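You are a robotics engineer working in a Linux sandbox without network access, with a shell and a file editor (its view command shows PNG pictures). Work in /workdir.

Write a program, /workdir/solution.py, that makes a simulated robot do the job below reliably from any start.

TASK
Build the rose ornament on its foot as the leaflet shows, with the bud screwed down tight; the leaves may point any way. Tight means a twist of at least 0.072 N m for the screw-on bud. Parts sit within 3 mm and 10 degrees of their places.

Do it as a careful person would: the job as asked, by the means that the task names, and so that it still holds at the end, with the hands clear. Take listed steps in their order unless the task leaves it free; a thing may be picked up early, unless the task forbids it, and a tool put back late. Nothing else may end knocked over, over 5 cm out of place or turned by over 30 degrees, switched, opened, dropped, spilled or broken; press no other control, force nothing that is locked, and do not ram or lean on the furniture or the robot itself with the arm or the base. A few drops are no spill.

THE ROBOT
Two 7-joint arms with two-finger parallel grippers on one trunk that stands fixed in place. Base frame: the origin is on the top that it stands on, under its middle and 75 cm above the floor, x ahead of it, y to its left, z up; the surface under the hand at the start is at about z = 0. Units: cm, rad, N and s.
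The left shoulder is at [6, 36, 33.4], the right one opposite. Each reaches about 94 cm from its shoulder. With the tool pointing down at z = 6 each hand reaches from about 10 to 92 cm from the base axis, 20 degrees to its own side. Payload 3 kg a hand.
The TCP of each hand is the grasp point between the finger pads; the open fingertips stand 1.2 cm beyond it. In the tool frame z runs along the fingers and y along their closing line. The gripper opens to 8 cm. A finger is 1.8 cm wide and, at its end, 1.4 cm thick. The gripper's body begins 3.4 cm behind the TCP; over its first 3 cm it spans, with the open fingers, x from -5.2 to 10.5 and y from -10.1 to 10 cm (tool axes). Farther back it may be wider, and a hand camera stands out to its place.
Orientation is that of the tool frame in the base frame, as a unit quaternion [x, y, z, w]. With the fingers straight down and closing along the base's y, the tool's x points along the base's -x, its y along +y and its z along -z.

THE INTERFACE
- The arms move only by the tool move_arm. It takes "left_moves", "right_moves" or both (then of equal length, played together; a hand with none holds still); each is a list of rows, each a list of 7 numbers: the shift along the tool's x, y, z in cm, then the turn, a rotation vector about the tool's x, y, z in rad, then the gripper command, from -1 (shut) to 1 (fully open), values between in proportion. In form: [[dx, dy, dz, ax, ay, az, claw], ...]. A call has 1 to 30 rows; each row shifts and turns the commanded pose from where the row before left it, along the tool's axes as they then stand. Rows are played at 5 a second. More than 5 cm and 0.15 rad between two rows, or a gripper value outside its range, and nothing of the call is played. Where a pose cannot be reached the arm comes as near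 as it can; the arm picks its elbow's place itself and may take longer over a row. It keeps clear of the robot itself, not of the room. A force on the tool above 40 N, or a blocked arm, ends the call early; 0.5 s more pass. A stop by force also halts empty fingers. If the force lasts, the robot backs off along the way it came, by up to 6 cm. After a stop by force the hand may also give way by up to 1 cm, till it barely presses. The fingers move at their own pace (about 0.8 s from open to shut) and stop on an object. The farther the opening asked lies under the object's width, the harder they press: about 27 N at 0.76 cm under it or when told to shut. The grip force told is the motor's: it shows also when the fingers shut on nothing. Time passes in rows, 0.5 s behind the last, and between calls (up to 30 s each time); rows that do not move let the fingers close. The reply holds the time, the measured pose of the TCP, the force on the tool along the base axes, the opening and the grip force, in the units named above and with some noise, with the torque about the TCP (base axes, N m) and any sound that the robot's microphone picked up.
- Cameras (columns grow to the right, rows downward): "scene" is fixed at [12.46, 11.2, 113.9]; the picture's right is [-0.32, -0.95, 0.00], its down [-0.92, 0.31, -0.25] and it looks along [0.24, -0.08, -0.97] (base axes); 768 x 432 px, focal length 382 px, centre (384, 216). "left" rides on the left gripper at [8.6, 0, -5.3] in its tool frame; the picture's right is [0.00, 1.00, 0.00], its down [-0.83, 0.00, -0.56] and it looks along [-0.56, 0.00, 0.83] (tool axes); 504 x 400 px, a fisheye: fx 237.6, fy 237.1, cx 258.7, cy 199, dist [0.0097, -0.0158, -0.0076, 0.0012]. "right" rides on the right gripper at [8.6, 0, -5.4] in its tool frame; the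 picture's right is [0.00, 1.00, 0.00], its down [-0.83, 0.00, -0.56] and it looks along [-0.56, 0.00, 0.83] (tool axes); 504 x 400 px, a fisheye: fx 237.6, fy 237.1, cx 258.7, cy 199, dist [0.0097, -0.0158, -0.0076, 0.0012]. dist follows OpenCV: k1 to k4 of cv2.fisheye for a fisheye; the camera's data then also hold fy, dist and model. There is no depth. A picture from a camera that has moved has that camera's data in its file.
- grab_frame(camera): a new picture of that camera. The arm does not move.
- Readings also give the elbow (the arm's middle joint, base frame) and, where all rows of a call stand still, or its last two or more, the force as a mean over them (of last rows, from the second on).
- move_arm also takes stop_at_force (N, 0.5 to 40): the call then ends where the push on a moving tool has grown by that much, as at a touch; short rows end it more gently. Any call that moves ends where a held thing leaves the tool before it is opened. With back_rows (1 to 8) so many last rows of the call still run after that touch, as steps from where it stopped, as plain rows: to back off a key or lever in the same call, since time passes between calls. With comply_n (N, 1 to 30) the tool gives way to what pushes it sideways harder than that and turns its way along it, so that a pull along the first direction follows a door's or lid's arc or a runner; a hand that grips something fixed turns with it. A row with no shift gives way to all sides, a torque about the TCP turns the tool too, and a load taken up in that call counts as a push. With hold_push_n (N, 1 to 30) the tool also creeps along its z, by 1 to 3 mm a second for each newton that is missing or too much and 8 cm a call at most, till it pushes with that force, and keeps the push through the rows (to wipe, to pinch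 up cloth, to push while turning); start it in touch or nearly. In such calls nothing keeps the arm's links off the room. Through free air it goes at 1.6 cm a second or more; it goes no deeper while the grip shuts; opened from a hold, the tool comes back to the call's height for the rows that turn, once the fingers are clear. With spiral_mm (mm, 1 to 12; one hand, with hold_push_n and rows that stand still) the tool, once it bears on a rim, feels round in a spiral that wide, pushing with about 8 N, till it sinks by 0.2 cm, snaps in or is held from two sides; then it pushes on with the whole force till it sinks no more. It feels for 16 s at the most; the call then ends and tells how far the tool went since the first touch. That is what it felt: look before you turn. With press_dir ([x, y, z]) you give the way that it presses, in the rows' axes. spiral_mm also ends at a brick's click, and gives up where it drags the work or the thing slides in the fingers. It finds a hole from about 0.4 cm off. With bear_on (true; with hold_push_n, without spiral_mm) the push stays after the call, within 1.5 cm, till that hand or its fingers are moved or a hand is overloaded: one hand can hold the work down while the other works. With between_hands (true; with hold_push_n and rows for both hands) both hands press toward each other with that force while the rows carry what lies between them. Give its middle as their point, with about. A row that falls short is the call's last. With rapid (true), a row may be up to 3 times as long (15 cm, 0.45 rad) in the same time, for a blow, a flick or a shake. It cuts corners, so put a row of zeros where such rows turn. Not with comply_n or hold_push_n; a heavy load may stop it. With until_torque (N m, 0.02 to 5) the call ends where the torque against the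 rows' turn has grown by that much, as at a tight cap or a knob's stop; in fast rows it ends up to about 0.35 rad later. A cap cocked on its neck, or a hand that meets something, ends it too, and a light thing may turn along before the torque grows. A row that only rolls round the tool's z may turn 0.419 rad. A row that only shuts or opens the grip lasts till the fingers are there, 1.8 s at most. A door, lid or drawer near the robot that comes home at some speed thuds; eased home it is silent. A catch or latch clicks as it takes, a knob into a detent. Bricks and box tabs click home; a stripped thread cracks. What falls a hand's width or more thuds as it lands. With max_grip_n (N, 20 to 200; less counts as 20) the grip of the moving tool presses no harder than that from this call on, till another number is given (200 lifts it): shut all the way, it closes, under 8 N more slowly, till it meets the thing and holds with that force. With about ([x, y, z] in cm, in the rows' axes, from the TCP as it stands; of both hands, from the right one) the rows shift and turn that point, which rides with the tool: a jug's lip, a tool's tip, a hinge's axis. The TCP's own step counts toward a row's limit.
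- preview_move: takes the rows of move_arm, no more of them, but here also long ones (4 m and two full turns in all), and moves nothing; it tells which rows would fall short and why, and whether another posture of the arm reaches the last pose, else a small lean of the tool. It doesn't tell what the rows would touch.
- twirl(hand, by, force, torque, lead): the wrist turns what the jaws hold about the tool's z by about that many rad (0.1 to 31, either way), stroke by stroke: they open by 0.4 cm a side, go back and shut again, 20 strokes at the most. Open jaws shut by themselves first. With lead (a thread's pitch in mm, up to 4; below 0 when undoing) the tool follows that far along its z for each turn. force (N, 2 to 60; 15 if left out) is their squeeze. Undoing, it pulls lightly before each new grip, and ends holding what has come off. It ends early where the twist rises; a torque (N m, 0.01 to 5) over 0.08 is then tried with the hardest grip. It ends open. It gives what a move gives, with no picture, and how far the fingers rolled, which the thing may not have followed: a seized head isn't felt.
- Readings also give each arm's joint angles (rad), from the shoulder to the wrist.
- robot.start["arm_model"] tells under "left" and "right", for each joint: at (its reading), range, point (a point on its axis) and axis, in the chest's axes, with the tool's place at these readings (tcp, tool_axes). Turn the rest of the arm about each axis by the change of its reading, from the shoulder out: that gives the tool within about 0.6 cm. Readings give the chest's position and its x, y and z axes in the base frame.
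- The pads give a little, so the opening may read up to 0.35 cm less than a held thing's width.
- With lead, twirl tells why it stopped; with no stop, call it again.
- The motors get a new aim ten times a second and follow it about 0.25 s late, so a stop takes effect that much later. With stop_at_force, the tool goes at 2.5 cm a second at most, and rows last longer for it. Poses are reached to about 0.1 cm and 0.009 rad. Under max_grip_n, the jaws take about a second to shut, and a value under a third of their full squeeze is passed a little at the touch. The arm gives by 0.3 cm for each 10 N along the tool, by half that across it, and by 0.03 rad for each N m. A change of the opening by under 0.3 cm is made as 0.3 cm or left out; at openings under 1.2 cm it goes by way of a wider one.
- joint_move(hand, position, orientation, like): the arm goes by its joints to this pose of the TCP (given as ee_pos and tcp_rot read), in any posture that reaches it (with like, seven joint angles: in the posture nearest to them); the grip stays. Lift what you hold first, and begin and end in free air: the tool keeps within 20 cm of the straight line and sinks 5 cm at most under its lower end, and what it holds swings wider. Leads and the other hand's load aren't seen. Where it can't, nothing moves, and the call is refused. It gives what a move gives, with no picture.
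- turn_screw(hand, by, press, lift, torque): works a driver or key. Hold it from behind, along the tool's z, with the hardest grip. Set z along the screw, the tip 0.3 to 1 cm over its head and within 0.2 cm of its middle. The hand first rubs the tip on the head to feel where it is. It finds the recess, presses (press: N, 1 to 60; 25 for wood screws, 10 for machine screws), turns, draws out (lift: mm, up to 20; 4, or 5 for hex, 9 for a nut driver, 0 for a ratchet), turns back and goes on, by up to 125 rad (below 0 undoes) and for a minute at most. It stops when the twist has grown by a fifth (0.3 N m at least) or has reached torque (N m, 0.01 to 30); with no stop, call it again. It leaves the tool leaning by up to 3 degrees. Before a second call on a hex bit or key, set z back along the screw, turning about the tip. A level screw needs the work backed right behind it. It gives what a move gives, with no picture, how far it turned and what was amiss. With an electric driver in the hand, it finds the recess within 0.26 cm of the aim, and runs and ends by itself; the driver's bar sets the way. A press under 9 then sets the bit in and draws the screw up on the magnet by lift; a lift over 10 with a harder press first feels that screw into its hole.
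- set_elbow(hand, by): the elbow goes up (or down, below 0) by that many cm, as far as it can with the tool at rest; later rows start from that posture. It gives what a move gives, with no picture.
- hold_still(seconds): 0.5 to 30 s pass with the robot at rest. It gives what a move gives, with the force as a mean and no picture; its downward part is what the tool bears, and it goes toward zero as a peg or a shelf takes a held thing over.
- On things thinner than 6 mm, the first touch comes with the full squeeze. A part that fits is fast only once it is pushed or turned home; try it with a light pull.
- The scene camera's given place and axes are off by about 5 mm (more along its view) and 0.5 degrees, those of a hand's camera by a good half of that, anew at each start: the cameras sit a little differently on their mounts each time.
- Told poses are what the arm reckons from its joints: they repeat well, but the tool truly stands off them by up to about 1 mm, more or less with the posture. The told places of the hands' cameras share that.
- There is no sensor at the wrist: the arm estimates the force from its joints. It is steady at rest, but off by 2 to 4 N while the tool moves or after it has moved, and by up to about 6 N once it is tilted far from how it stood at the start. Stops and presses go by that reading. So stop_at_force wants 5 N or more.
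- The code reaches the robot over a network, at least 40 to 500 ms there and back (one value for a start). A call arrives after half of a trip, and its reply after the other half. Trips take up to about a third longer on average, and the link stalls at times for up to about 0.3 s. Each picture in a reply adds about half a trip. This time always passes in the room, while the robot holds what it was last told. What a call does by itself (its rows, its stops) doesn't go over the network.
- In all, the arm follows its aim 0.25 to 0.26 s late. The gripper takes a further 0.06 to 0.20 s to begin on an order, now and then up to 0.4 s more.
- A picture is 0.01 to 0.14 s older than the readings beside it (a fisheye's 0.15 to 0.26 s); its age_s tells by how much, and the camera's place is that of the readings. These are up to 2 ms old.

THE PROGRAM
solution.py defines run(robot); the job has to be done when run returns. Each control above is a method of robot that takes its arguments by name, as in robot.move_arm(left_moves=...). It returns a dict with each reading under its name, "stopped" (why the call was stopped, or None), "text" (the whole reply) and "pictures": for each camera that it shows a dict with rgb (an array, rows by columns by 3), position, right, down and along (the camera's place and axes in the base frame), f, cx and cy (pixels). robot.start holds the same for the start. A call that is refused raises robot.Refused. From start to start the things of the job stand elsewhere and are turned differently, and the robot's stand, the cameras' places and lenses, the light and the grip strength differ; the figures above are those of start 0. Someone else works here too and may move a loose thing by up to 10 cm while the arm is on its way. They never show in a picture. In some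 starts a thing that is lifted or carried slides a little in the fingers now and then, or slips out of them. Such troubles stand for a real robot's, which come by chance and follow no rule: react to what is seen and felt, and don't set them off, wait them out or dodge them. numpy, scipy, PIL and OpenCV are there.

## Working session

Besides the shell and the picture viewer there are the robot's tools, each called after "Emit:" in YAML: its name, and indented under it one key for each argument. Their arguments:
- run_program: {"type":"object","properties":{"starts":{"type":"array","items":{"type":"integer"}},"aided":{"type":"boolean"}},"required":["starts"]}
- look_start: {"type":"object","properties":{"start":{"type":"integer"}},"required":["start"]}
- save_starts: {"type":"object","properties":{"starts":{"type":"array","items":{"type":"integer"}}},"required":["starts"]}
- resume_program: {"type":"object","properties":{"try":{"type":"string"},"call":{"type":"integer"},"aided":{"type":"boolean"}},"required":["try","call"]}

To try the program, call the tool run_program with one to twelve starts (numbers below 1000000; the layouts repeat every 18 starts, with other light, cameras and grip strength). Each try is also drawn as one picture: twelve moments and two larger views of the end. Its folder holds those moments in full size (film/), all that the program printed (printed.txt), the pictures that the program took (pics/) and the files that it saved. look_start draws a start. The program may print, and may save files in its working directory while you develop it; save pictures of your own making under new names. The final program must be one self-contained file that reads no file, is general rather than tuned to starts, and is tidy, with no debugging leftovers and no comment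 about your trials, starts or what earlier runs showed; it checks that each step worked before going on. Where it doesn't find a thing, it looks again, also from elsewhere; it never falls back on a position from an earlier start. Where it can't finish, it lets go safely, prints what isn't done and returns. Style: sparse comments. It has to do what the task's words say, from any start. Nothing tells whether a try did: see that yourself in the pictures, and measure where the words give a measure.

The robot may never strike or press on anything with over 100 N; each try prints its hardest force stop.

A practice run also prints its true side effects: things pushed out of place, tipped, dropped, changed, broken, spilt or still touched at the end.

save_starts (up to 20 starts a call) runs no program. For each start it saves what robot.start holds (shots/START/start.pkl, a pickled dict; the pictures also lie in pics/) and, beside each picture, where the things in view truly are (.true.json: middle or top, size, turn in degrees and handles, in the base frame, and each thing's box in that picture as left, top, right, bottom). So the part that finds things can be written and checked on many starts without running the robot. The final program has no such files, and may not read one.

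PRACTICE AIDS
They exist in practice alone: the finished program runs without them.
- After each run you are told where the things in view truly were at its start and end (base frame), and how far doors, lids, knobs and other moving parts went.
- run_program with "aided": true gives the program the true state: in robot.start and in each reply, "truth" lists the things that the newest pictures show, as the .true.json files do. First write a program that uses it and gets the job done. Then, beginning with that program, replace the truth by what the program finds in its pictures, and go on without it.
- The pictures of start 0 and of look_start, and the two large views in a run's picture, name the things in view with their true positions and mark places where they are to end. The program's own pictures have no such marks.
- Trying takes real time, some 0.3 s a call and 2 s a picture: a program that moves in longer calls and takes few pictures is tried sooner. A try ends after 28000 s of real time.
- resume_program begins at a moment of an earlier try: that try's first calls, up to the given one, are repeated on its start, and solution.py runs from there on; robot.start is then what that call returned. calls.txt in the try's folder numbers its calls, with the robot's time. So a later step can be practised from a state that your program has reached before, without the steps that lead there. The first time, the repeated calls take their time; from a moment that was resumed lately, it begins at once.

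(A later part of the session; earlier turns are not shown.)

```bash
cd /workdir; cat src/e_shape.py src/f_fit.py src/g_parts.py
```

```text
KINDS = {"crimson": "pink"}


def lathe(profile, sides=20, bore=None):
    """A surface of revolution from (radius, z) points; those within bore become a pentagon's flats."""
    angle = np.linspace(0, 2 * math.pi, sides + 1)
    rings = []
    for r, z in profile:
        if bore is not None and r <= bore:
            side = np.floor(angle / FIFTH + 1e-9)
            share = (angle / FIFTH - side)[:, None]
            a, b = (np.column_stack([np.cos(k * FIFTH), np.sin(k * FIFTH)]) for k in (side, side + 1))
            ring = r / math.cos(FIFTH / 2) * (a + share * (b - a))
        else:
            ring = r * np.column_stack([np.cos(angle), np.sin(angle)])
        rings.append(np.column_stack([ring, np.full(sides + 1, z)]))
    return np.array(rings)


def tube(outer, inner, height, keyed=False):
    return lathe([(inner, 0), (outer, 0), (outer, height), (inner, height), (inner, 0)], 20, inner if keyed else None)


def leaf(reach, widths, heights, sag, thickness):
    """A leaf along x, as a flat tube round its midrib."""
    across = np.array([0, 0.6, 1, 1, 0.6, 0, -0.6, -1, -1, -0.6, 0])
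    lower = np.array([0, 0, 0, 1, 1, 1, 1, 1, 0, 0, 0])
    x = np.linspace(*reach, len(widths))[:, None]
    y = np.array(widths)[:, None] * across
    z = np.polyval(np.polyfit(np.linspace(*reach, len(heights)), heights, len(heights) - 1), x)
    return np.stack(np.broadcast_arrays(x, y, z - sag * y * y - thickness * lower), -1)[:, ::-1]


def wall(curve, t):
    """Points (radius, z) and outward normals on a cup's wall, a cubic Bezier curve."""
    c, t = np.reshape(curve, (4, 2)), np.asarray(t, float)[..., None]
    point = (1 - t) ** 3 * c[0] + 3 * t * (1 - t) ** 2 * c[1] + 3 * t * t * (1 - t) * c[2] + t ** 3 * c[3]
    along = unit((1 - t) ** 2 * (c[1] - c[0]) + 2 * t * (1 - t) * (c[2] - c[1]) + t * t * (c[3] - c[2]))
    return point, along[..., ::-1] * [1, -1]


def petal(curve, outline, cupping, spiral, thickness):
    """A petal along x: up its outer face and down its inner one."""
    v = np.array([-1, -0.88, -0.66, -0.35, 0, 0.35, 0.66, 0.88, 1])
    top = np.array([*outline[::-1], 1, *outline])
    t = np.array([0, 0.25, 0.45, 0.65, 0.83, 1, 1, 0.83, 0.65, 0.45, 0.25, 0])[:, None] * top
    point, normal = wall(curve, t)
    point = point + normal * (thickness * np.repeat([0.5, -0.5], 6))[:, None, None]
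    radius = point[..., 0] + t * (spiral * v - cupping * v * v)
    angle = v * (FIFTH / 2 + 0.02)
    return np.stack([radius * np.cos(angle), radius * np.sin(angle), point[..., 1]], -1)


def round_about(patch, count, start=0.0):
    return [patch @ rot((start + 2 * math.pi * k / count) * Z).T for k in range(count)]


class Shape:
    """A triangle mesh made of grids of points, with the edges that a camera can see on it."""

    def __init__(self, patches, colour, fold=0):
        self.patches, self.colour, self.fold = patches, colour, fold
        points, faces = [], []
        for patch in patches:
            flat = patch.reshape(-1, 3)
            same = np.array([min(near) for near in cKDTree(flat).query_ball_point(flat, 1e-6)])
            index = (same + sum(map(len, points))).reshape(patch.shape[:2])
            a, b, c, d = index[:-1, :-1], index[:-1, 1:], index[1:, 1:], index[1:, :-1]
            faces += [np.stack(corners, -1).reshape(-1, 3) for corners in ((a, b, c), (a, c, d))]
            points.append(flat)
        self.points, faces = np.concatenate(points), np.concatenate(faces)
        corner = self.points[faces]
        normals = np.cross(corner[:, 1] - corner[:, 0], corner[:, 2] - corner[:, 0])
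        area = np.linalg.norm(normals, axis=1) / 2
        self.faces, self.normals, area = faces[area > 1e-7], unit(normals[area > 1e-7]), area[area > 1e-7]
        sides = {}
        for i, face in enumerate(self.faces.tolist()):
            for k in range(3):
                sides.setdefault(tuple(sorted((face[k], face[k - 1]))), []).append(i)
        ends = np.array([edge for edge, both in sides.items() if len(both) == 2])
        pairs = np.array([both for both in sides.values() if len(both) == 2])
        bend = np.einsum("ij,ij->i", self.normals[pairs[:, 0]], self.normals[pairs[:, 1]])
        ends, pairs, bend = (a[bend < 0.99999] for a in (ends, pairs, bend))
        length = np.linalg.norm(self.points[ends[:, 0]] - self.points[ends[:, 1]], axis=1)
        cuts = np.maximum(1, np.round(length / 0.3)).astype(int)
        which = np.repeat(np.arange(len(ends)), cuts)
        self.ends, self.pairs, self.sharp = ends[which], pairs[which], bend[which] < 0.2
        self.share = np.concatenate([(np.arange(n) + 0.5) / n for n in cuts])[:, None]
        self.length = (length / cuts)[which]
        self.marks = self.marks_on(self.points)
        self.telling = (np.hypot(*self.marks[:, :2].T) > 0.9) | (colour is None)
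        self.along = unit(self.points[self.ends[:, 1]] - self.points[self.ends[:, 0]])
        self.middle = np.array([0, 0, (self.points[:, 2].min() + self.points[:, 2].max()) / 2])
        self.radius = np.linalg.norm(self.points - self.middle, axis=1).max()
        rng = np.random.default_rng(0)
        picked = rng.choice(len(area), int(40 * area.sum()), p=area / area.sum())
        cloud = np.einsum("nk,nkj->nj", rng.dirichlet([1, 1, 1], len(picked)), self.points[self.faces[picked]])
        cloud = np.concatenate([self.marks[self.sharp], cloud])
        self.cloud = cloud[np.sort(np.unique(np.round(cloud / 0.3), axis=0, return_index=True)[1])]

    def marks_on(self, points):
        return points[self.ends[:, 0]] * (1 - self.share) + points[self.ends[:, 1]] * self.share

    def meets(self, T, eye, rays):
        toward = apply(T, [self.middle])[0] - eye
        return bool((np.linalg.norm(np.cross(rays, toward), axis=1) < self.radius).any())

    def depth(self, eye, rays):
        """How far each ray from the eye goes till it meets the shape."""
        corner = self.points[self.faces] - eye
        height = np.einsum("ij,ij->i", corner[:, 0], self.normals)
        front = height < 0
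        corner, rays = corner[front].astype(np.float32), rays.astype(np.float32)
        hit = np.ones((len(rays), len(corner)), bool)
        for k in range(3):
            hit &= rays @ np.cross(corner[:, k], corner[:, k - 1] - corner[:, k]).T >= 0
        ray, face = np.nonzero(hit)
        out = np.full(len(rays), np.inf)
        slope = np.einsum("ij,ij->i", rays[ray], self.normals[front][face])
        np.minimum.at(out, ray, height[front][face] / np.minimum(slope, -1e-9))
        return out

    def edges(self, view, T, inner, hiding=()):
        """The marks on visible edges: their pixels and normals, which of them have to show, how much each
        should stand against another colour, and their weights. Close by, finer edges count and colours less."""
        eye = apply(inv(T), [view.eye])[0]
        close = np.linalg.norm(eye - self.middle) < 16
        inner = inner or (close and len(hiding) > 0 and self.colour == "crimson")
        close = close and inner
        facing = np.einsum("nkj,nj->nk", self.normals[self.pairs], eye - self.marks) > 0
        rim = facing[:, 0] != facing[:, 1]
        index = np.flatnonzero(rim | (self.sharp & facing[:, 0]) if inner else rim)
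        points = apply(T, self.marks[index])
        seen = view.sees(points) & (self.telling[index] | close)
        index, points = index[seen], points[seen]
        pixels = view.project(points)
        tangent = (view.project(points + 0.01 * self.along[index] @ T[:3, :3].T) - pixels) / 0.01
        normal = unit(tangent[:, ::-1] * [1, -1])
        faces = self.faces[self.pairs[index, facing[index, 1].astype(int)]]
        toward = view.project(apply(T, self.points[faces].mean(1))) - pixels
        normal *= -np.sign(np.einsum("ij,ij->i", normal, toward))[:, None]
        rays = view.rays(pixels + 0.6 * normal)
        far = np.linalg.norm(points - view.eye, axis=1)
        behind = self.depth(eye, rays @ T[:3, :3]) - far
        outline = np.isinf(behind)
        keep = outline | (behind > np.where(rim[index], 0.4, -0.15)) if inner else outline.copy()
        contrast = outline.copy()
        for shape, U in hiding:
            if not shape.meets(U, view.eye, rays):
                continue
            beyond = shape.depth(apply(inv(U), [view.eye])[0], rays @ U[:3, :3]) - far
            keep &= beyond > -0.15
            contrast &= np.isinf(beyond) | (KINDS.get(shape.colour, shape.colour) != KINDS.get(self.colour, self.colour))
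        weight = np.minimum(1, np.linalg.norm(tangent, axis=1) * self.length[index] / 4)
        keep &= (weight > 0.03) & (contrast | inner)
        due = (outline | (rim[index] & close)) * np.where(contrast | close, 1, 0.4)
        return index[keep], pixels[keep], normal[keep], due[keep], contrast[keep] * (0.6 if close else 1), weight[keep]


BOARD = 0.9
# How far a pose may be off: along x, y and z, then about them.
FLAT = (4, 4, 0.02, 0.008, 0.008, 1.2)
LOOSE = (4, 4, 4, 1.2, 1.2, 1.2)
KNOWN = (0.12, 0.12, 0.12, 0.025, 0.025, 0.025)
THREADED = (0.1, 0.1, 1, 0.03, 0.03, 0.4)
SLIDING = (4, 4, 0.004, 0.001, 0.001, 0.001)


def find_edges(view, colour, pixels, normals, contrast, reach):
    """Where along each normal the picture has the edge, and how sure that is."""
    step = 0.5 if reach < 6 else 1.0
    pad = int(2 / step)
    offsets = np.arange(-int(reach / step) - pad, int(reach / step) + pad + 1) * step
    places = pixels[:, None] + offsets[:, None] * normals[:, None]
    side = normals[:, None, ::-1] * [0.8, -0.8]
    profile = sum(sample(view.smooth, places + k * side) for k in (-1, 0, 1)) / 3
    slope = np.linalg.norm(profile[:, 2:] - profile[:, :-2], axis=-1)[:, pad - 1:len(offsets) - pad - 1] / (2 * step)
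    level = np.linalg.norm(profile, axis=-1)[:, pad:-pad] + 60
    strength = slope / (slope + 0.04 * level)
    if colour is not None:
        inside = sample(view.mask(colour), places)
        change = np.clip(inside[:, :-2 * pad] - inside[:, 2 * pad:], 0, 1)
        strength *= 0.7 + contrast[:, None] * (change - 0.7)
    offsets = offsets[pad:-pad]
    peak = np.zeros(slope.shape, bool)
    peak[:, 1:-1] = (slope[:, 1:-1] >= slope[:, :-2]) & (slope[:, 1:-1] > slope[:, 2:])
    best = (strength * peak * np.exp(-(offsets / reach) ** 2)).argmax(1).clip(1, len(offsets) - 2)
    rows = np.arange(len(best))
    a, b, c = (slope[rows, best + k] for k in (-1, 0, 1))
    shift = np.clip(0.5 * (a - c) / np.minimum(a - 2 * b + c, -1e-6), -1, 1)
    return offsets[best] + step * shift, ramp((strength * peak)[rows, best], 0.08, 0.45)


def nudged(T, about, by):
    """T shifted by by[:3] and turned by by[3:] about a point of the body."""
    centre = apply(T, [about])[0]
    turn = rot(by[3:])
    return pose(turn @ T[:3, :3], centre + by[:3] + turn @ (T[:3, 3] - centre))


def fit(shape, T, views, reaches, spread, hiding=(), riders=()):
    """Moves the shape, and those that ride on it, until their edges lie on the edges in the views.

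    Several views may each be off by a little. Returns the pose and the share of the outline that matched."""
    moved, score = np.zeros(6 + 2 * len(views)), 0.0
    stiffness = np.diag(16 / np.square([*spread, *[0.1 if len(views) > 1 else 1e-3] * 2 * len(views)]))
    for reach in reaches:
        centre = apply(T, [shape.middle])[0]
        bodies = [(shape, T)] + [(rider, T @ offset) for rider, offset in riders]
        terms = []
        for (k, view), (body, U) in itertools.product(enumerate(views), bodies):
            before = [both for both in bodies if both[0] is not body] + list(hiding)
            index, pixels, normals, due, contrast, weight = body.edges(view, U, reach <= 3, before)
            if len(index) < 4:
                continue
            offset, sure = find_edges(view, body.colour, pixels, normals, contrast, reach)
            points = apply(U, body.marks[index])
            d = np.stack([np.einsum("ij,ij->i", view.project(points + 0.01 * e) - pixels, normals) / 0.01
                          for e in (X, Y, Z)], 1)
            slip = np.kron(np.eye(len(views))[k], d @ view.T[:3, :2])
            terms.append((np.concatenate([d, np.cross(points - centre, d), slip], 1), offset, weight * sure, weight * due))
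        if not terms:
            return T, 0.0
        J, e, w, n = (np.concatenate(column) for column in zip(*terms))
        by = np.zeros_like(moved)
        for scale in (0.6, 0.3, 0.2):
            W = J.T * (w / (1 + ((e - J @ by) / max(0.5, scale * reach)) ** 2))
            by = np.linalg.solve(W @ J + stiffness, W @ e - stiffness @ moved)
        moved[:6] += by[:6]
        T = nudged(T, shape.middle, by[:6])
        slack = np.maximum(1.3, 0.07 * np.linalg.norm(J[:, :3], axis=1))
        good = (w > 0) * np.exp(-((e - J @ by) / slack) ** 2)
        score = float(n @ good / (n.sum() + 2))
    return T, score


def colour_match(shape, T, views, hiding=()):
    """How much more of the shape's colour the views show just within its outline than just without."""
    steps, weights = [[0]], [[2]]
    for view in views:
        _, pixels, normals, _, contrast, weight = shape.edges(view, T, False, hiding)
        inside, outside = (sample(view.mask(shape.colour), pixels + k * normals) for k in (-2, 3))
        steps.append(np.clip(inside - outside, 0, 1))
        weights.append(weight * contrast)
    return float(np.average(np.concatenate(steps), weights=np.concatenate(weights)))


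def levelled(shape, T, floor):
    """The nearest pose in which the shape stands or lies squarely on the floor."""
    axis = T[:3, 2]
    level = np.sign(axis[2]) * Z if abs(axis[2]) > 0.7 else unit(axis * [1, 1, 0])
    U = nudged(T, shape.middle, np.concatenate([np.zeros(3), angle_between(axis, level) * unit(np.cross(axis, level))]))
    return shifted(U, (floor - apply(U, shape.points)[:, 2].min()) * Z)


def settle(shape, T, views, reaches, hiding=()):
    """Fits a loose part as lying flat on the table or on a board, or else as leaning. Returns a score and the pose."""
    def judged(start, spread, handicap):
        U, score = fit(shape, start, views, reaches, spread, hiding)
        sunk = max(0, -apply(U, shape.points)[:, 2].min())
        return (score + colour_match(shape, U, views, hiding)) / 2 - handicap - 0.2 * sunk, shifted(U, sunk * Z)

    flat = max((judged(levelled(shape, T, floor), FLAT, 0) for floor in (0, BOARD)), key=first)
    return max(flat, *(judged(start, LOOSE, 0.03) for start in (T, flat[1])), key=first)


def mount_from_pads(views):
    """Where a hand's camera sits on its mount, from where it sees the open fingers' dark pads."""
    view = views[0]
    grey = np.log(np.mean([each.smooth.sum(-1) for each in views], 0) + 30)
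    face, back = view.opening / 2, view.opening / 2 + 0.9
    corners = np.array([[0.9, face, 0.95], [0.9, back, 0.95], [0.9, back, -0.5], [-0.92, back, -0.5], [-0.92, face, -0.5]])
    share = np.linspace(0.15, 0.85, 8)[:, None]
    marks = np.concatenate([a + share * (b - a) for a, b in zip(corners, corners[1:])])
    along = np.repeat(unit(np.diff(corners, axis=0)), 8, 0)
    marks = apply(view.tool, np.concatenate([marks, marks * [1, -1, 1]]))
    along = np.concatenate([along, along * [-1, 1, -1]]) @ view.tool[:3, :3].T
    pixels = view.project(marks)
    normals = unit((view.project(marks + 0.01 * along) - pixels)[:, ::-1] * [1, -1])
    normals *= np.sign(((pixels - view.project(marks.reshape(2, -1, 3).mean(1)).repeat(32, 0)) * normals).sum())
    best = np.zeros(3)
    for step, reach in ((0.2, 3), (0.06, 1.5), (0.015, 0.8)):
        tries = best + step * lattice((-6, 7), (-6, 7), (-6, 7), 1).reshape(-1, 3)
        pixels = view.project(marks - tries[:, None] @ view.T[:3, :3].T)
        score = np.minimum(sample(grey, pixels + reach * normals) - sample(grey, pixels - reach * normals), 0.6).mean(1)
        best = np.average(tries, 0, np.exp((score - score.max()) / 0.01))
    return pose(None, best)


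def stem_yaw(views, foot, low):
    """The turn of the five-sided stem above the given height, from where its corners show."""
    yaws, radius = np.arange(72) * DEG, 0.78
    across, shifts = np.arange(-44, 45) * 0.025, np.arange(-6, 7) * 0.02
    zones = [across < -0.7, np.abs(across) < 0.7, across > 0.7]
    total = np.zeros(len(yaws))
    for view in views:
        toward = (view.eye - foot) * [1, 1, 0]
        far, side = np.linalg.norm(toward), np.cross(Z, unit(toward))
        angle = yaws[:, None] + np.arange(5) * FIFTH - math.atan2(toward[1], toward[0])
        corners = radius * np.sin(angle) * far / (far - radius * np.cos(angle)) + shifts[:, None, None]
        seen = far * np.cos(np.maximum(np.abs(wrap(angle)) - FIFTH / 2, 0)) > radius * math.cos(FIFTH / 2)
        votes = np.zeros((len(shifts), len(yaws)))
        for top in np.arange(15.2, low + 1.9, -2):
            axis = foot + np.arange(top - 2, top, 0.1)[:, None] * Z
            if not view.sees(axis, 0.9).all():
                continue
            strip = np.log(sample(view.smooth, view.project(axis[:, None] + across[:, None] * side)) + 20)
            slope = np.median(np.gradient(strip, axis=1), 0)
            blur = np.linalg.norm(axis[10] - view.eye) / view.focal[0]
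            basis = np.exp(-0.5 * ((across - corners[..., None]) / blur) ** 2) * seen[..., None]
            basis = np.concatenate([basis, np.broadcast_to(zones, basis.shape[:2] + (3, len(across)))], 2)
            along = basis @ slope
            explained = (along * np.linalg.solve(basis @ np.swapaxes(basis, 2, 3) + 0.05 * np.eye(8), along)).sum((2, 3))
            votes -= np.log(1.02 * (slope ** 2).sum() - explained + 1e-9)
        total += votes.max(0)
    return yaws[total.argmax()]


def plain_end(T, view):
    """Above zero where the view shows, at the origin of T, the bud's plain lower end with its one dark hole;
    below zero where it shows the rings of its top."""
    rings = np.array([r * heading(a) for r in (0.62, 0.78, 0.94) for a in np.arange(0, 6.2, 0.2)])
    facing = unit(T[:3, 3] - view.eye) @ T[:3, 2]
    if facing < 0.3 or not view.sees(apply(T, rings)).all():
        return 0.0
    centres = lattice((-0.3, 0.31), (-0.3, 0.31), (0, 0.1), 0.1).reshape(-1, 1, 3)
    face, hole = (np.log(sample(view.smooth[..., 0], view.project(apply(T, centres + k * rings))) + 5) for k in (1, 0.25))
    low, middle, high = np.percentile(face, [10, 50, 90], axis=1)
    depth, unrest = middle - hole.mean(1), high - low
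    return facing * np.clip((depth - unrest)[(depth - 2 * unrest).argmax()], -0.7, 0.7)


def either_way(T, views, hiding):
    """The bud's pose as it is and end for end, each after what speaks for it."""
    spread, ways = (0.3, 0.3, 0.05, 0.02, 0.02, 0.1), []
    for start in (T, T @ pose(rot(math.pi * X), 6.15 * Z)):
        U, score = fit(SHAPES["bud"], start, views, (5, 3, 2, 2), spread, hiding)
        ways.append((3 * score + sum(plain_end(U, view) for view in views), U))
    return ways


def cup_shape(curve, phase):
    petals = round_about(petal(curve, (0.97, 0.895, 0.79, 0.7), 0.0, 0.145, 0.24), 5, phase)
    return Shape([tube(1.47, 0.665, 1.19, True)] + petals, "pink", 5)


# The parts in the leaflet's order, each with the height at which its underside belongs.
SEAT = {"long sleeve": 2.8, "leaf collar": 6.8, "short sleeve": 8.6, "sepal star": 11.1,
        "large cup": 12.7, "medium cup": 13.87, "small cup": 15.05, "bud": 16.27}
# Where the stem's five flats end, where the bud stands before it is screwed on, and where the stem ends.
SHOULDER, STUD, STEM_TOP = 15.63, 17.0, 17.5
WALLS = {"large cup": (1.1, 0.15, 5.17, -0.18, 4.52, 2.96, 5.99, 4.47),
         "medium cup": (1.1, 0.15, 4.04, 0.04, 3.19, 2.66, 4.44, 4.36),
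         "small cup": (1.1, 0.15, 2.85, -0.04, 2.31, 2.28, 2.94, 4.05)}
SHAPES = {
    "long sleeve": Shape([tube(1.14, 0.845, 3.96)], "green"),
    "leaf collar": Shape([tube(1.3, 0.84, 1.75)] + round_about(leaf(
        (1.0, 6.79), (0.09, 0.84, 1.4, 1.63, 1.5, 1.1, 0.54, 0.02), (0.51, 1.54, 1.94, 1.59), -0.03, 0.23), 2), "green", 2),
    "short sleeve": Shape([tube(1.14, 0.845, 2.46)], "green"),
    "sepal star": Shape([tube(1.56, 0.66, 1.57, True)] + round_about(leaf(
        (1.45, 3.95), (0.12, 0.62, 0.84, 0.75, 0.41, 0.02), (1.05, 1.28, 1.15), -0.05, 0.26), 5, FIFTH / 2), "green", 5),
    "large cup": cup_shape(WALLS["large cup"], 0),
    "medium cup": cup_shape(WALLS["medium cup"], FIFTH / 2),
    "small cup": cup_shape(WALLS["small cup"], 0),
    "bud": Shape([lathe([(0, 1), (0.43, 1), (0.43, 0), (1.22, 0), (1.5, 0.59), (1.55, 1.2), (1.6, 2.2), (1.62, 3.4),
                         (1.56, 4.7), (1.31, 6.04), (1.1, 6.04), (1.1, 4), (0.72, 4), (0.72, 6.3), (0.48, 6.3), (0.48, 4),
                         (0, 4)], 30)], "crimson"),
    "foot": Shape([lathe([(5.56, 0), (5.56, 0.55), (5.34, 1.46), (4.64, 1.86), (2.5, 1.9), (0, 2)], 40)], "white"),
    "stem": Shape([lathe([(0.635, 2.8), (0.635, SHOULDER), (0, SHOULDER)], 5, 0.635),
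                   lathe([(0.63, SHOULDER), (0.35, 16.44), (0.35, 17.44), (0, 17.44)], 12)], None, 5),
}
```

```bash
cd /workdir; cat src/h_survey.py src/i_grasp.py
```

```text
CELL = 0.4


def lying_ways(name):
    """The ways in which a part may rest on the table: for each, how usual it is and its turns about the vertical."""
    fold = SHAPES[name].fold
    about_axis = np.arange(0, 2 * math.pi / fold, (24 if name in WALLS else 12) * DEG) if fold else [0.0]
    round_table = np.arange(0, 2 * math.pi if fold else math.pi, 18 * DEG)
    ways = [(0.0, 0, about_axis)]
    if name in WALLS:
        ways += [(0.1, 65, round_table), (0.1, 180, about_axis)]
    elif name == "leaf collar":
        ways += [(0.02, 90, round_table), (0.06, 180, about_axis)]
    elif name == "sepal star":
        ways += [(0.06, 180, about_axis)]
    elif name != "foot":
        ways += [(0.0, 90, round_table)]
    return [(odd, [rot(yaw * Z) @ rot(tilt * DEG * X) for yaw in yaws]) for odd, tilt, yaws in ways]


def middle_of(name, T):
    return apply(T, [SHAPES[name].middle])[0]


def best_rest(name, T, views, reaches, hiding=()):
    """Settles a part from each of the turns about the vertical that look alike from afar."""
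    shape, lying = SHAPES[name], abs(T[2, 2]) < 0.7
    yaws = (-24, 0, 24) if name in WALLS else (0, 45, 90, 135) if lying and name == "short sleeve" else (0,)
    starts = [nudged(T, shape.middle, np.array([0, 0, 0, 0, 0, yaw * DEG])) for yaw in yaws]
    return max((settle(shape, start, views, reaches, hiding) for start in starts), key=first)


class Survey:
    """What a set of views from above tells about the things on the table."""

    def __init__(self, views):
        self.views = views
        self.cells = lattice((-4, 74), (-70, 70), (0.2, 7.4), CELL)
        colours = ("green", "pink", "white", "wood")
        votes = np.zeros(self.cells.shape[:3] + (4,), np.float32)
        for view in views:
            masks = np.stack([view.mask(colour) for colour in colours], -1) * view.open_pixels()[..., None]
            votes += sample(masks, view.project(self.cells))
        doubt = votes.sum(-1) * 0.25 + votes[..., 3] * 1.5 + 0.25
        self.hull = {colour: votes[..., i] / (0.75 * votes[..., i] + doubt) for i, colour in enumerate(colours[:3])}

    def guesses(self, name):
        """Poses in which the part would fill cells of its colour and have none round it."""
        shape = SHAPES[name]
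        hull = np.pad(self.hull[KINDS.get(shape.colour, shape.colour)], ((22, 22), (22, 22), (0, 16)))
        near = np.argwhere(ndimage.maximum_filter(hull.max(2), 3) > 0.55)
        near = near[((near >= 22) & (near < np.array(hull.shape[:2]) - 22)).all(1)]
        if not len(near):
            return []
        strides = np.array([hull.shape[1] * hull.shape[2], hull.shape[2], 1])
        around = lattice((-8.4, 8.5), (-8.4, 8.5), (0, 0.1), CELL).reshape(-1, 3)
        found = []
        for odd, turns in lying_ways(name):
            scores, poses = [], []
            for turn in turns:
                T = pose(turn, -turn @ shape.middle)
                T[2, 3] += 0.6 * (name != "foot") - apply(T, shape.cloud)[:, 2].min()
                cloud = apply(T, shape.cloud)
                apart, nearest = cKDTree(cloud[:, :2]).query(around[:, :2])
                ring = (around + cloud[nearest] * Z)[(apart > 0.7) & (apart < 1.2)]
                means = []
                for points in (cloud, ring):
                    points = points[::1 + len(points) // 70]
                    offsets = np.round((points - 0.2 * Z) / CELL).astype(int) @ strides
                    means.append(hull.ravel()[(near @ strides[:2])[:, None] + offsets].mean(1))
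                scores.append(means[0] - means[1] - odd)
                poses.append(T)
            scores, places = np.array(scores), self.cells[near[:, 0] - 22, near[:, 1] - 22, 0] * [1, 1, 0]
            for _ in range(3):
                i, k = np.unravel_index(scores.argmax(), scores.shape)
                found.append((scores[i, k], odd, shifted(poses[i], places[k])))
                scores[:, np.linalg.norm(places - places[k], axis=1) < 3] = -1
        top = max(score for score, _, _ in found)
        return [guess for guess in found if guess[0] > max(0.3, top - 0.25)]

    def nearest_views(self, point, count=4):
        seeing = [view for view in self.views if view.sees(point[None], 0.5)[0]]
        return sorted(seeing, key=lambda view: np.linalg.norm(view.eye - point))[:count * (len(seeing) > 1)]

    def find(self, names, hiding, refuted):
        """For each named part that is seen, the poses that it may have there, the likeliest first."""
        ranked = []
        for name in names:
            for _, odd, T in self.guesses(name):
                score, T = best_rest(name, T, self.nearest_views(middle_of(name, T)), (5, 3, 2, 2), hiding)
                doubts = sum(n == name and np.linalg.norm(place - middle_of(name, T)) < 1.5 for n, place in refuted)
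                ranked.append((score - odd / 2 - 0.1 * doubts, name, odd, T))
        places, found = {}, {}
        for score, name, odd, T in sorted(ranked, key=first, reverse=True):
            middle = middle_of(name, T)
            owner = [n for n, place in places.items() if np.linalg.norm(place - middle) < 2.2]
            if score > 0.56 and name not in places and not owner:
                places[name], found[name] = middle, [(odd, T)]
            elif owner == [name]:
                found[name].append((odd, T))
        return found

    def uneven(self):
        """Places where the table's top is not plain: the edges of boards, and whatever lies there."""
        places = lattice((20, 68), (-58, 59), (0.4, 0.5), 1.0)[:, :, 0]
        flat = places.reshape(-1, 3)
        seen = np.ma.masked_array([sample(tints(view.rgb) - view.table_tint, view.project(flat)) for view in self.views])
        seen[~np.array([view.sees(flat, 0.5) for view in self.views])] = np.ma.masked
        tint = np.ma.median(seen, 0).filled(9).reshape(places.shape[:2] + (2,))
        return places[(ndimage.morphological_gradient(tint, (3, 3, 1)).max(-1) > 0.06) | (tint[..., 0] > 8)]

    def clutter(self, known):
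        """Points in whatever stands on the table, apart from the known points."""
        cells = lattice((-6, 84), (-78, 78), (1.5, 34), 1.0)
        free, hidden = np.zeros((2,) + cells.shape[:3], np.float32)
        for view in self.views:
            grey = np.log(view.smooth.sum(-1) + 60)
            plain = cv2.morphologyEx(grey, cv2.MORPH_GRADIENT, np.ones((3, 3))) < 0.15
            table = cv2.erode((plain & (view.mask("wood") > 0.5)).astype(np.float32), np.ones((5, 5)))
            room = view.open_pixels()
            votes = sample(np.stack([table * room, (1 - view.covered_by(known)) * room], -1), view.project(cells))
            free += votes[..., 0]
            hidden += votes[..., 1]
        unexplained = (hidden > 1.5) | (cKDTree(known).query(cells, distance_upper_bound=4)[0] > 4)
        filled = (free < 0.5) & unexplained
        return cells[ndimage.binary_dilation(np.logical_and.accumulate(filled, axis=2), iterations=2, mask=filled)]


DOWN = np.diag([-1.0, 1, -1])
# The hand behind its fingers, as boxes in the tool's axes: palm, the box on its back, camera, bracket and wrist.
HAND = np.array([[[-2.1, -10.3, -7], [2.1, 10.3, -3.6]], [[-3.1, -10.2, -12], [3.1, 10.2, -6]],
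                 [[-5.4, -2, -8.5], [-2, 2, -4.5]], [[7.2, -1.9, -8.4], [11.1, 1.9, -4.8]],
                 [[2, -1, -10], [8, 1, -6.3]], [[-6, -9, -16], [6, 9, -11]], [[-5, -5, -26], [5, 5, -13]]])
ROUNDING = np.array([0.1, 0.1, 0.1, 0.1, 1.1, 2, 0.2, 1, 0.5, 2, 4], np.float32)

# The tool's pose in the part's axes, the opening before, the reading when shut, how much speaks against it,
# and how the part's axes change as it is taken.
Grasp = namedtuple("Grasp", "kind tool opening width cost sweep", defaults=[np.eye(4)])


def hand_gaps(tool, opening, points):
    """The gaps between the hand and those of the points that are near it."""
    low, high = np.concatenate([finger_boxes(opening)[::2], HAND]).transpose(1, 0, 2)[..., None].astype(np.float32)
    local = ((points - tool[:3, 3]) @ tool[:3, :3]).astype(np.float32)
    local[:, 1] = np.abs(local[:, 1])
    local = local[((local > (-9, -1, -27)) & (local < (14, 13.5, 4))).all(1)].T
    outside = np.maximum(np.maximum(low - local, local - high) + ROUNDING[:, None, None], 0)
    return (np.sqrt((outside ** 2).sum(1)) - ROUNDING[:, None]).min(0)


def hand_gap(tools, opening, points):
    """The least gap between the hand at each of the poses and the points."""
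    return np.reshape([hand_gaps(tool, opening, points).min(initial=3) for tool in tools.reshape(-1, 4, 4)], tools.shape[:-2])


def crowding(tools, opening, solids, clutter):
    """What speaks against the hand passing the poses. Clutter is seen too large, so its rim may be entered."""
    room, inside = 3, 0
    for tool in tools:
        room = hand_gaps(tool, opening, solids).min(initial=room)
        if room < 0.2 or (inside := max(inside, np.maximum(0, 0.5 - hand_gaps(tool, opening, clutter)).sum())) > 25:
            return np.inf
    return max(0, 1.5 - room) ** 2 + 0.1 * (3 - room) ** 2 + math.sqrt(inside)


def hand_bottom(tools, opening):
    boxes = np.concatenate([finger_boxes(opening), HAND])
    up = tools[..., None, 2, :3]
    return tools[..., 2, 3] + np.minimum(boxes[:, 0] * up, boxes[:, 1] * up).sum(-1).min(-1)


def round_grasps(ways, turns, opening, width):
    """Grasps across a round body; each way is a height, the tool's tilt from the body's axis, and a cost."""
    return [Grasp((height, tilt), pose(rot(turn * DEG * Z) @ DOWN @ rot(tilt * DEG * Y), height * Z), opening, width, cost)
            for height, tilt, cost in ways for turn in turns]


def petal_pinches(name, lean, phase):
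    (radius, height), _ = wall(WALLS[name], 0.88)
    z = np.array([-math.sin(lean * DEG), 0, -math.cos(lean * DEG)])
    grasps = []
    for side, (swing, back, cost) in itertools.product((1, -1), ((0, 0.7, 0), (18, 0.85, 1), (-18, 0.85, 1))):
        tool = pose(frame(z, side * X) @ rot(swing * DEG * Y), (radius, 0, height) - back * z)
        grasps += [Grasp((side, swing), pose(rot((phase + k * FIFTH) * Z)) @ tool, 1.7, 0.45, cost) for k in range(5)]
    return grasps


def blade_pinches():
    """Grasps from the edge on one of the collar's leaves, for a collar that lies on its side."""
    grasps = []
    for edge, side, turn in itertools.product((1, -1), (1, -1), (0, math.pi)):
        tool = pose(frame(edge * Y, side * np.array([-0.06, 0, 1])), (4.4, -0.3 * edge, 1.76))
        grasps.append(Grasp((edge, side), pose(rot(turn * Z)) @ tool, 2.2, 0.25, 1))
    return grasps


def sepal_wedges():
    """Grasps with one finger on a sepal's tip and the other between the two sepals opposite."""
    grasps = []
    for side, tilt, k in itertools.product((1, -1), (0, 20, -20), range(5)):
        tool = pose(frame(-Z, side * X) @ rot(tilt * DEG * Y), (0.66, 0, 1.6))
        tool = shifted(tool, 0.45 * math.tan(tilt * DEG) * side * Y)
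        grasps.append(Grasp((side, tilt), pose(rot((k + 0.5) * FIFTH * Z)) @ tool, 8.0, 6.45, abs(tilt) / 15))
    return grasps


def sweeps(name, T, count=20000):
    """Rough grasps of a round part at T, askew and off its middle, which the jaws set right. The plainest come first."""
    shape, width, lying = SHAPES[name], GRASPS[name][0].width, abs(T[2, 2]) < 0.7
    middle, axis = middle_of(name, T), T[:3, 2]
    skew, roll, pitch, along, aside = np.random.default_rng(0).uniform(-1, 1, (5, count)) * np.array(
        [[0.6 if lying else math.pi], [0.25 if lying else 0.42], [1.1], [lying * (shape.middle[2] - 1) * 0.7], [3.5 - width / 2]])
    yaw = math.atan2(axis[1], axis[0]) + skew + math.pi * np.arange(count)
    turns = rot(yaw[:, None] * Z) @ DOWN @ rot(roll[:, None] * X) @ rot(pitch[:, None] * Y)
    costs = 1 + 0.4 * abs(aside) * (1 + abs(along)) + 2 * abs(roll) + 1.5 * lying * abs(skew)
    for i in costs.argsort():
        y = turns[i, :, 1]
        by = aside[i] * unit(y * [1, 1, 0])
        tool = pose(turns[i], middle + by + along[i] * axis + (not lying) * (shape.middle[2] - 0.4) * Z)
        swept = pose(frame(axis - (axis @ y) * y, T[:3, 1]), middle + by) @ pose(None, -shape.middle)
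        opening = width + 1.2 + 2 * abs(aside[i]) + 2 * abs(axis @ y)
        if opening < 8.2:
            yield Grasp("sweep", inv(T) @ tool, min(opening, 8), width, costs[i], inv(T) @ swept)


def touches(count=30000):
    """Poses of the open hand with the lowest corner of one fingertip at the origin. The most upright come first."""
    rng = np.random.default_rng(0)
    yaw, roll, pitch = rng.uniform((0, 0.17, 0.2), (math.pi, 1.1, 0.85), (count, 3)).T * rng.choice((1, -1), (3, count))
    turns = rot(yaw[:, None] * Z) @ DOWN @ rot(roll[:, None] * X) @ rot(pitch[:, None] * Y)
    turns = turns[turns[:, 2, 2].argsort()]
    corners = 1.2 * Z - [0.9, 5.45, 0] * np.sign(turns[:, 2])
    return np.array([pose(turn, -turn @ corner) for turn, corner in zip(turns, corners) if turn[2, 2] < -0.43])


ROUND = range(0, 360, 15)
GRASPS = {
    "long sleeve": round_grasps([(3.1, 0, 0.3), (3.0, 25, 0.2), (3.0, 38, 0.1), (2.9, 50, 0), (2.6, 70, 0), (2.4, 90, 0),
                                 (3.0, -25, 0.4), (2.6, -50, 0.4)], ROUND, 3.8, 2.2)
    + round_grasps([(3.85, 58, 0.8), (3.95, -39, 0.8)], range(0, 360, 6), 3.4, 2.2),
    "leaf collar": round_grasps([(1.5, 0, 0.1), (1.6, 25, 0.1), (2.1, 42, 0.6), (1.6, -25, 0.3)], (0, 180), 4.0, 2.45)
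    + round_grasps([(1.6, 0, 0.3), (1.9, 25, 0.5), (2.0, 45, 0.6), (1.9, -25, 0.6)], (-15, 15, 165, 195), 4.0, 2.45)
    + round_grasps([(1.8, 0, 0.9), (2.1, 25, 1), (2.0, 45, 1), (2.1, -25, 1)], (-28, 28, 152, 208), 3.8, 2.45)
    + blade_pinches(),
    "short sleeve": round_grasps([(2.0, 0, 0.1), (1.9, 25, 0.1), (2.0, 38, 0.1), (1.9, 50, 0.1), (1.5, 70, 0), (1.3, 90, 0),
                                  (1.9, -25, 0.3), (1.5, -50, 0.4)], ROUND, 3.8, 2.2)
    + round_grasps([(2.4, 58, 0.7), (2.4, -33, 0.7)], range(0, 360, 6), 3.4, 2.2),
    "sepal star": sepal_wedges(),
    "large cup": petal_pinches("large cup", 31, 0),
    "medium cup": petal_pinches("medium cup", 22, FIFTH / 2),
    "small cup": petal_pinches("small cup", 12, 0),
    "bud": round_grasps([(4.6, 0, 0), (4.6, 25, 0), (4.2, 50, 0), (4.2, 60, 0.1), (4.5, 70, 0), (4.6, -25, 0),
                         (4.6, -45, 0.5), (3.2, 90, 0), (3.2, -90, 0), (3.2, -70, 0.2), (2.8, 110, 0.2), (2.4, 130, 0.5)],
                        ROUND, 5.0, 3.1)
    + [Grasp("ends", pose(frame(-heading(turn * DEG), side * Z), 3.14 * Z), 7.8, 6.15, 0.8)
       for turn in (0, 25, -25, 50, -50) for side in (1, -1)],
}


def plain_grasps(name):
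    """A part's grasps; a sleeve may be taken end for end."""
    flip = pose(rot(math.pi * X), 2 * SHAPES[name].middle)
    return GRASPS[name] + [grasp._replace(tool=flip @ grasp.tool, sweep=flip) for grasp in GRASPS[name] if "sleeve" in name]
```

```bash
cd /workdir; cat src/j_table.py
```

```text
# Where the left camera surveys from and what it looks at; the right one mirrors that.
LOOKOUTS = np.array([[[40, 8, 40], [36, 16, 0]], [[28, 14, 42], [32, 24, 0]], [[42, 40, 40], [36, 32, 0]],
                     [[32, 56, 44], [32, 48, 0]]], float)


class Table:
    """What is known of the table, and the ways of looking at it."""

    def __init__(self, rig):
        self.rig = rig
        self.foot, self.built, self.loose, self.refuted = None, {}, {}, []
        self.clutter = lattice((14, 80), (-78, 78), (22, 23), 2).reshape(-1, 3)
        self.uneven, self.surveys, self.bud_axis = None, 0, np.zeros(3)
        self.refresh()

    def ornament(self):
        if self.foot is None:
            return []
        parts = [(SHAPES[name], self.foot @ offset) for name, offset in self.built.items()]
        return [(SHAPES["foot"], self.foot), (SHAPES["stem"], self.foot)] + parts

    def bodies(self, without=None):
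        return self.ornament() + [(SHAPES[name], ways[0][1]) for name, ways in self.loose.items() if name != without]

    def points(self, without=None):
        return np.concatenate([np.zeros((0, 3))] + [apply(T, shape.cloud) for shape, T in self.bodies(without)])

    def solids(self, without):
        """Points on the other parts, and on the bounds within which the robot lets no hand come."""
        bound = (PEDESTAL - 0.1) * np.array([heading(a) for a in np.arange(-1.6, 1.6, 0.08)]) + np.arange(1, 24)[:, None, None] * Z
        bounds = [bound.reshape(-1, 3) + arm.shoulder * [1, 1, 0] for arm in self.rig.arms.values()]
        return np.concatenate([self.points(without)[::2], *bounds])

    def around(self, name, T):
        """The solids and the clutter near a part."""
        return [points[np.linalg.norm(points - T[:3, 3], axis=1) < 42] for points in (self.solids(name), self.clutter)]

    def refresh(self):
        self.rig.obstacles = cKDTree(np.concatenate([self.clutter, self.points()]))

    def on_axis(self, z):
        return self.foot[:3, 3] * [1, 1, 0] + z * Z

    def top(self):
        return max(apply(T, shape.points)[:, 2].max() for shape, T in self.ornament())

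    def from_stem(self, name, T):
        return (middle_of(name, T) - self.foot[:3, 3]) * [1, 1, 0]

    def free_places(self, without):
        """A few places on the table with room round them, well away from the foot, each after its cost."""
        places = lattice((32, 56), (-44, 45), (0, 1), 2).reshape(-1, 3)
        room = cKDTree(np.concatenate([self.clutter, self.points(without)])[:, :2]).query(places[:, :2])[0]
        plain = cKDTree(self.uneven[:, :2]).query(places[:, :2])[0]
        worth = np.minimum(room, 14) + 2 * np.minimum(plain, 6) - 0.1 * np.abs(places[:, 0] - 42)
        cramped = (room < SHAPES[without].radius + 1.5) | (plain < 3.5)
        worth[cramped | (np.linalg.norm(places - self.on_axis(0), axis=1) < 22)] = 0
        chosen = []
        while worth.max() > 0 and len(chosen) < 3:
            place = places[worth.argmax()]
            chosen.append((0.25 * (26 - worth.max()), place))
            worth[np.linalg.norm(places - place, axis=1) < 12] = 0
        return chosen

    def survey(self):
        """Looks over the whole table with both hands, from a little elsewhere each time."""
        rig, views = self.rig, []
        wander = 6 * heading(2.4 * self.surveys) * (self.surveys > 0)
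        for hand in HANDS:
            rig.use(hand)
            rig.jaws(hand, 8)
            own = []
            for eye, target in (LOOKOUTS + wander) * [1, rig.arms[hand].side, 1]:
                q, found = rig.arms[hand].postures([rig.aim(hand, target, eye, X)])
                if found[0] and rig.clearance(hand, q)[0] > 0 and rig.reach(hand, q[0]):
                    own.append(rig.look(hand))
            if rig.table_tint[hand] is None:
                own.append(rig.view(hand, rig.robot.start))
                rig.calibrate(hand, own)
            views += own
        self.surveys += 1
        survey = Survey(views)
        self.find_foot(survey)
        wanted = [name for name in SEAT if name not in self.built]
        self.loose = survey.find(wanted, self.ornament(), self.refuted)
        clutter = survey.clutter(self.points()[::3])
        bases = np.array([arm.shoulder[:2] for arm in rig.arms.values()])
        self.clutter = clutter[np.linalg.norm(clutter[:, None, :2] - bases, axis=-1).min(1) > 11]
        self.uneven = survey.uneven()
        self.refresh()
        self.measure_foot()

    def fit_ornament(self, T, views, reaches, spread=SLIDING, hiding=()):
        riders = [(SHAPES[name], offset) for name, offset in self.built.items() if name != "leaf collar"]
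        if "leaf collar" in self.built:
            hiding = [*hiding, (SHAPES["leaf collar"], T @ self.built["leaf collar"])]
        return fit(SHAPES["foot"], T, views, reaches, spread, hiding, [(SHAPES["stem"], np.eye(4))] + riders)

    def find_foot(self, survey):
        starts = [pose(None, T[:3, 3] * [1, 1, 0]) for _, _, T in survey.guesses("foot")]
        if self.foot is not None:
            starts = [self.foot] + [pose(self.foot[:3, :3], T[:3, 3]) for T in starts]
        fits = [self.fit_ornament(T, survey.nearest_views(T[:3, 3]), (5, 3, 2)) for T in starts]
        T, score = max(fits, key=itemgetter(1), default=(None, 0))
        if score < 0.45:
            raise Trouble("the foot is not to be seen")
        self.foot = T

    def measure_foot(self):
        """The stem's place and turn, from three sides."""
        views = []
        for _ in range(3):
            views.append(self.glance(self.on_axis(15.5), (15, 19, 24), (32, 45), apart=views))
        T, score = self.fit_ornament(self.foot, views, (10, 6, 3, 2))
        if "sepal star" in self.built:
            starts = [T @ pose(rot(yaw * Z)) for yaw in np.arange(-3, 3) * FIFTH / 6]
            T, score = max((self.fit_ornament(U, views, (6, 3, 2), FLAT) for U in starts), key=itemgetter(1))
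        else:
            bare = SEAT[next(name for name in SEAT if name not in self.built)] + 1.5
            turn = wrap(stem_yaw(views, T[:3, 3] * [1, 1, 0], max(bare, 7)) - yaw_of(T), FIFTH)
            T, score = self.fit_ornament(T @ pose(rot(turn * Z)), views, (3, 2, 2))
        if score < 0.38:
            raise Trouble("the foot is not where it was seen")
        self.foot = pose(rot(yaw_of(T) * Z), T[:3, 3] * [1, 1, 0])
        self.refresh()

    def foot_shift(self, view, hiding=()):
        """How far the view shows the ornament off its place, or None if it is not about there."""
        T, score = self.fit_ornament(self.foot, [view], (7, 4, 3, 2), hiding=hiding)
        shift = (T[:3, 3] - self.foot[:3, 3]) * [1, 1, 0]
        return shift if score > 0.45 and np.linalg.norm(shift) < 0.8 else None

    def track_foot(self, view, hiding=()):
        shift = self.foot_shift(view, hiding)
        if shift is None:
            raise Trouble("the foot has been moved")
        self.foot = shifted(self.foot, shift * np.interp(np.linalg.norm(shift), (0.35, 0.55), (0.3, 0.8)))

    def lookout(self, target, distances, elevations, apart, bearing):
        """The best place for a camera: its cost, the hand and the posture."""
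        rig = self.rig
        ways = list(itertools.product(distances, elevations, np.arange(0, 360, 20) * DEG, (1, -1)))
        eyes = np.array([target + d * (math.cos(e * DEG) * heading(a) + math.sin(e * DEG) * Z) for d, e, a, _ in ways])
        far, _, side, upright = np.array(ways).T
        cost = 0.12 * (far - far.min()) + 0.5 * (upright < 0)
        cost += 0.15 * np.maximum(0, self.top() + 5 - eyes[:, 2]) * (np.linalg.norm(eyes - self.on_axis(18), axis=1) < 25)
        for view in apart:
            taken = math.atan2(*(view.eye - target)[1::-1])
            cost += 3 * np.maximum(0, 1.5 - np.abs(wrap(side - taken)))
        if bearing is not None:
            cost += 3 * wrap(side - bearing) ** 2
        sight = target + unit(eyes - target)[:, None] * np.arange(7, 15)[:, None]
        cost += 4 * (rig.obstacles.query(sight, distance_upper_bound=3)[0].min(1) < 1.5)
        options = []
        for hand in HANDS:
            q, found = rig.arms[hand].postures([rig.aim(hand, target, eye, up * Z) for eye, up in zip(eyes, upright)])
            total = np.where(found, cost + rig.effort(hand, q, 1.2) + 0.4 * rig.resting(hand), np.inf)
            options.append((total.min(), hand, q[total.argmin()]))
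        return min(options, key=first)

    def glance(self, target, distances, elevations, apart=(), bearing=None):
        """A close view of the target: from another side than the given views, or from near the given bearing."""
        for ways in [(distances, elevations)] * 2 + [((20, 26, 34), (35, 50, 65, 80))] * 3:
            cost, hand, q = self.lookout(target, *ways, apart, bearing)
            if np.isfinite(cost):
                self.rig.use(hand)
                if self.rig.reach(hand, q):
                    return self.rig.look(hand)
        raise Trouble("there is no place to look from")

    def inspect(self, name):
        """A loose part's pose, from two close views. A round one that lies has its x pointing up."""
        for _ in range(2):
            if name not in self.loose:
                self.survey()
        if name not in self.loose:
            raise Trouble("the %s is not to be seen" % name)
        T = self.loose[name][0][1]
        target, views = middle_of(name, T), []
        self.refuted.append((name, target))
        for end in (1, -1):
            if name == "bud" and abs(T[2, 2]) < 0.7:
                views.append(self.glance(target, (19, 23, 27), (38, 48), bearing=math.atan2(end * T[1, 2], end * T[0, 2])))
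            else:
                views.append(self.glance(target, (18, 23), (52, 68), apart=views))
        hiding = self.bodies(without=name)
        fits = [(odd, *best_rest(name, T, views, (10, 6, 3, 2, 2), hiding)) for odd, T in self.loose[name]]
        _, score, T = max(fits, key=lambda entry: entry[1] - entry[0] / 2)
        if score < 0.6:
            del self.loose[name]
            raise Trouble("the %s is not where it was seen" % name)
        self.refuted.pop()
        if name == "bud":
            T = max(either_way(T, views, hiding), key=lambda way: way[0] + way[1][:3, 2] @ self.bud_axis)[1]
        if SHAPES[name].fold == 0 and abs(T[2, 2]) < 0.7:
            T = pose(frame(T[:3, 2], np.cross(T[:3, 2], Z)), T[:3, 3])
        self.loose[name] = [(0, T)]
        self.refresh()
        return T

    def confirm(self, name, T, view):
        """A part's pose, from the view of the hand that is about to take it."""
        hiding = self.bodies(without=name)
        U, score = fit(SHAPES[name], T, [view], (8, 5, 3, 2, 2), (0.3, 0.3, 0.04, 0.01, 0.01, 0.1), hiding)
        if score < 0.5 or gap(T, U)[0] > 0.7:
            raise Trouble("the %s has been moved" % name)
        if name == "bud":
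            (kept, _), (turned, _) = either_way(U, [view], hiding)
            self.bud_axis = -U[:3, 2] * (turned > kept + 0.2)
            if self.bud_axis.any():
                raise Trouble("the bud lies the other way round")
        return U

    def on_stem(self, name, T):
        """Looks for a part that was let go on the stem at T. It counts as built if it is down, else as loose."""
        shape, offset, views = SHAPES[name], inv(self.foot) @ T, []
        yaws = (0, -20, 20, -45, 45, 90) if name == "leaf collar" else (0,)
        seats = (SEAT[name], STUD) if name == "bud" else (SEAT[name],)
        self.loose[name] = [(0, T)]
        self.refresh()
        for heights in (seats, seats, np.arange(SEAT[name], STEM_TOP + 0.5, 0.7)):
            views.append(self.glance(middle_of(name, T), (20, 24, 28), (30, 42), apart=views))
            if (shift := self.foot_shift(views[-1], [(shape, T)])) is not None:
                views[-1].T = shifted(views[-1].T, -shift)
            starts = [at_height(self.foot @ offset @ pose(rot(yaw * DEG * Z)), z) for yaw in yaws for z in heights]
            U, score = max((fit(shape, start, views, (8, 5, 3, 2, 2), THREADED, self.ornament()) for start in starts),
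                           key=itemgetter(1))
            if score > 0.6 and seats[0] - 0.25 < U[2, 3] < seats[-1] + 0.25:
                self.built[name] = at_height(inv(self.foot) @ U, np.clip(U[2, 3], seats[0], seats[-1]))
                break
        self.loose[name] = [(0, U)]
        if name in self.built or score < 0.6:
            del self.loose[name]
        self.refresh()
        return name in self.built
```

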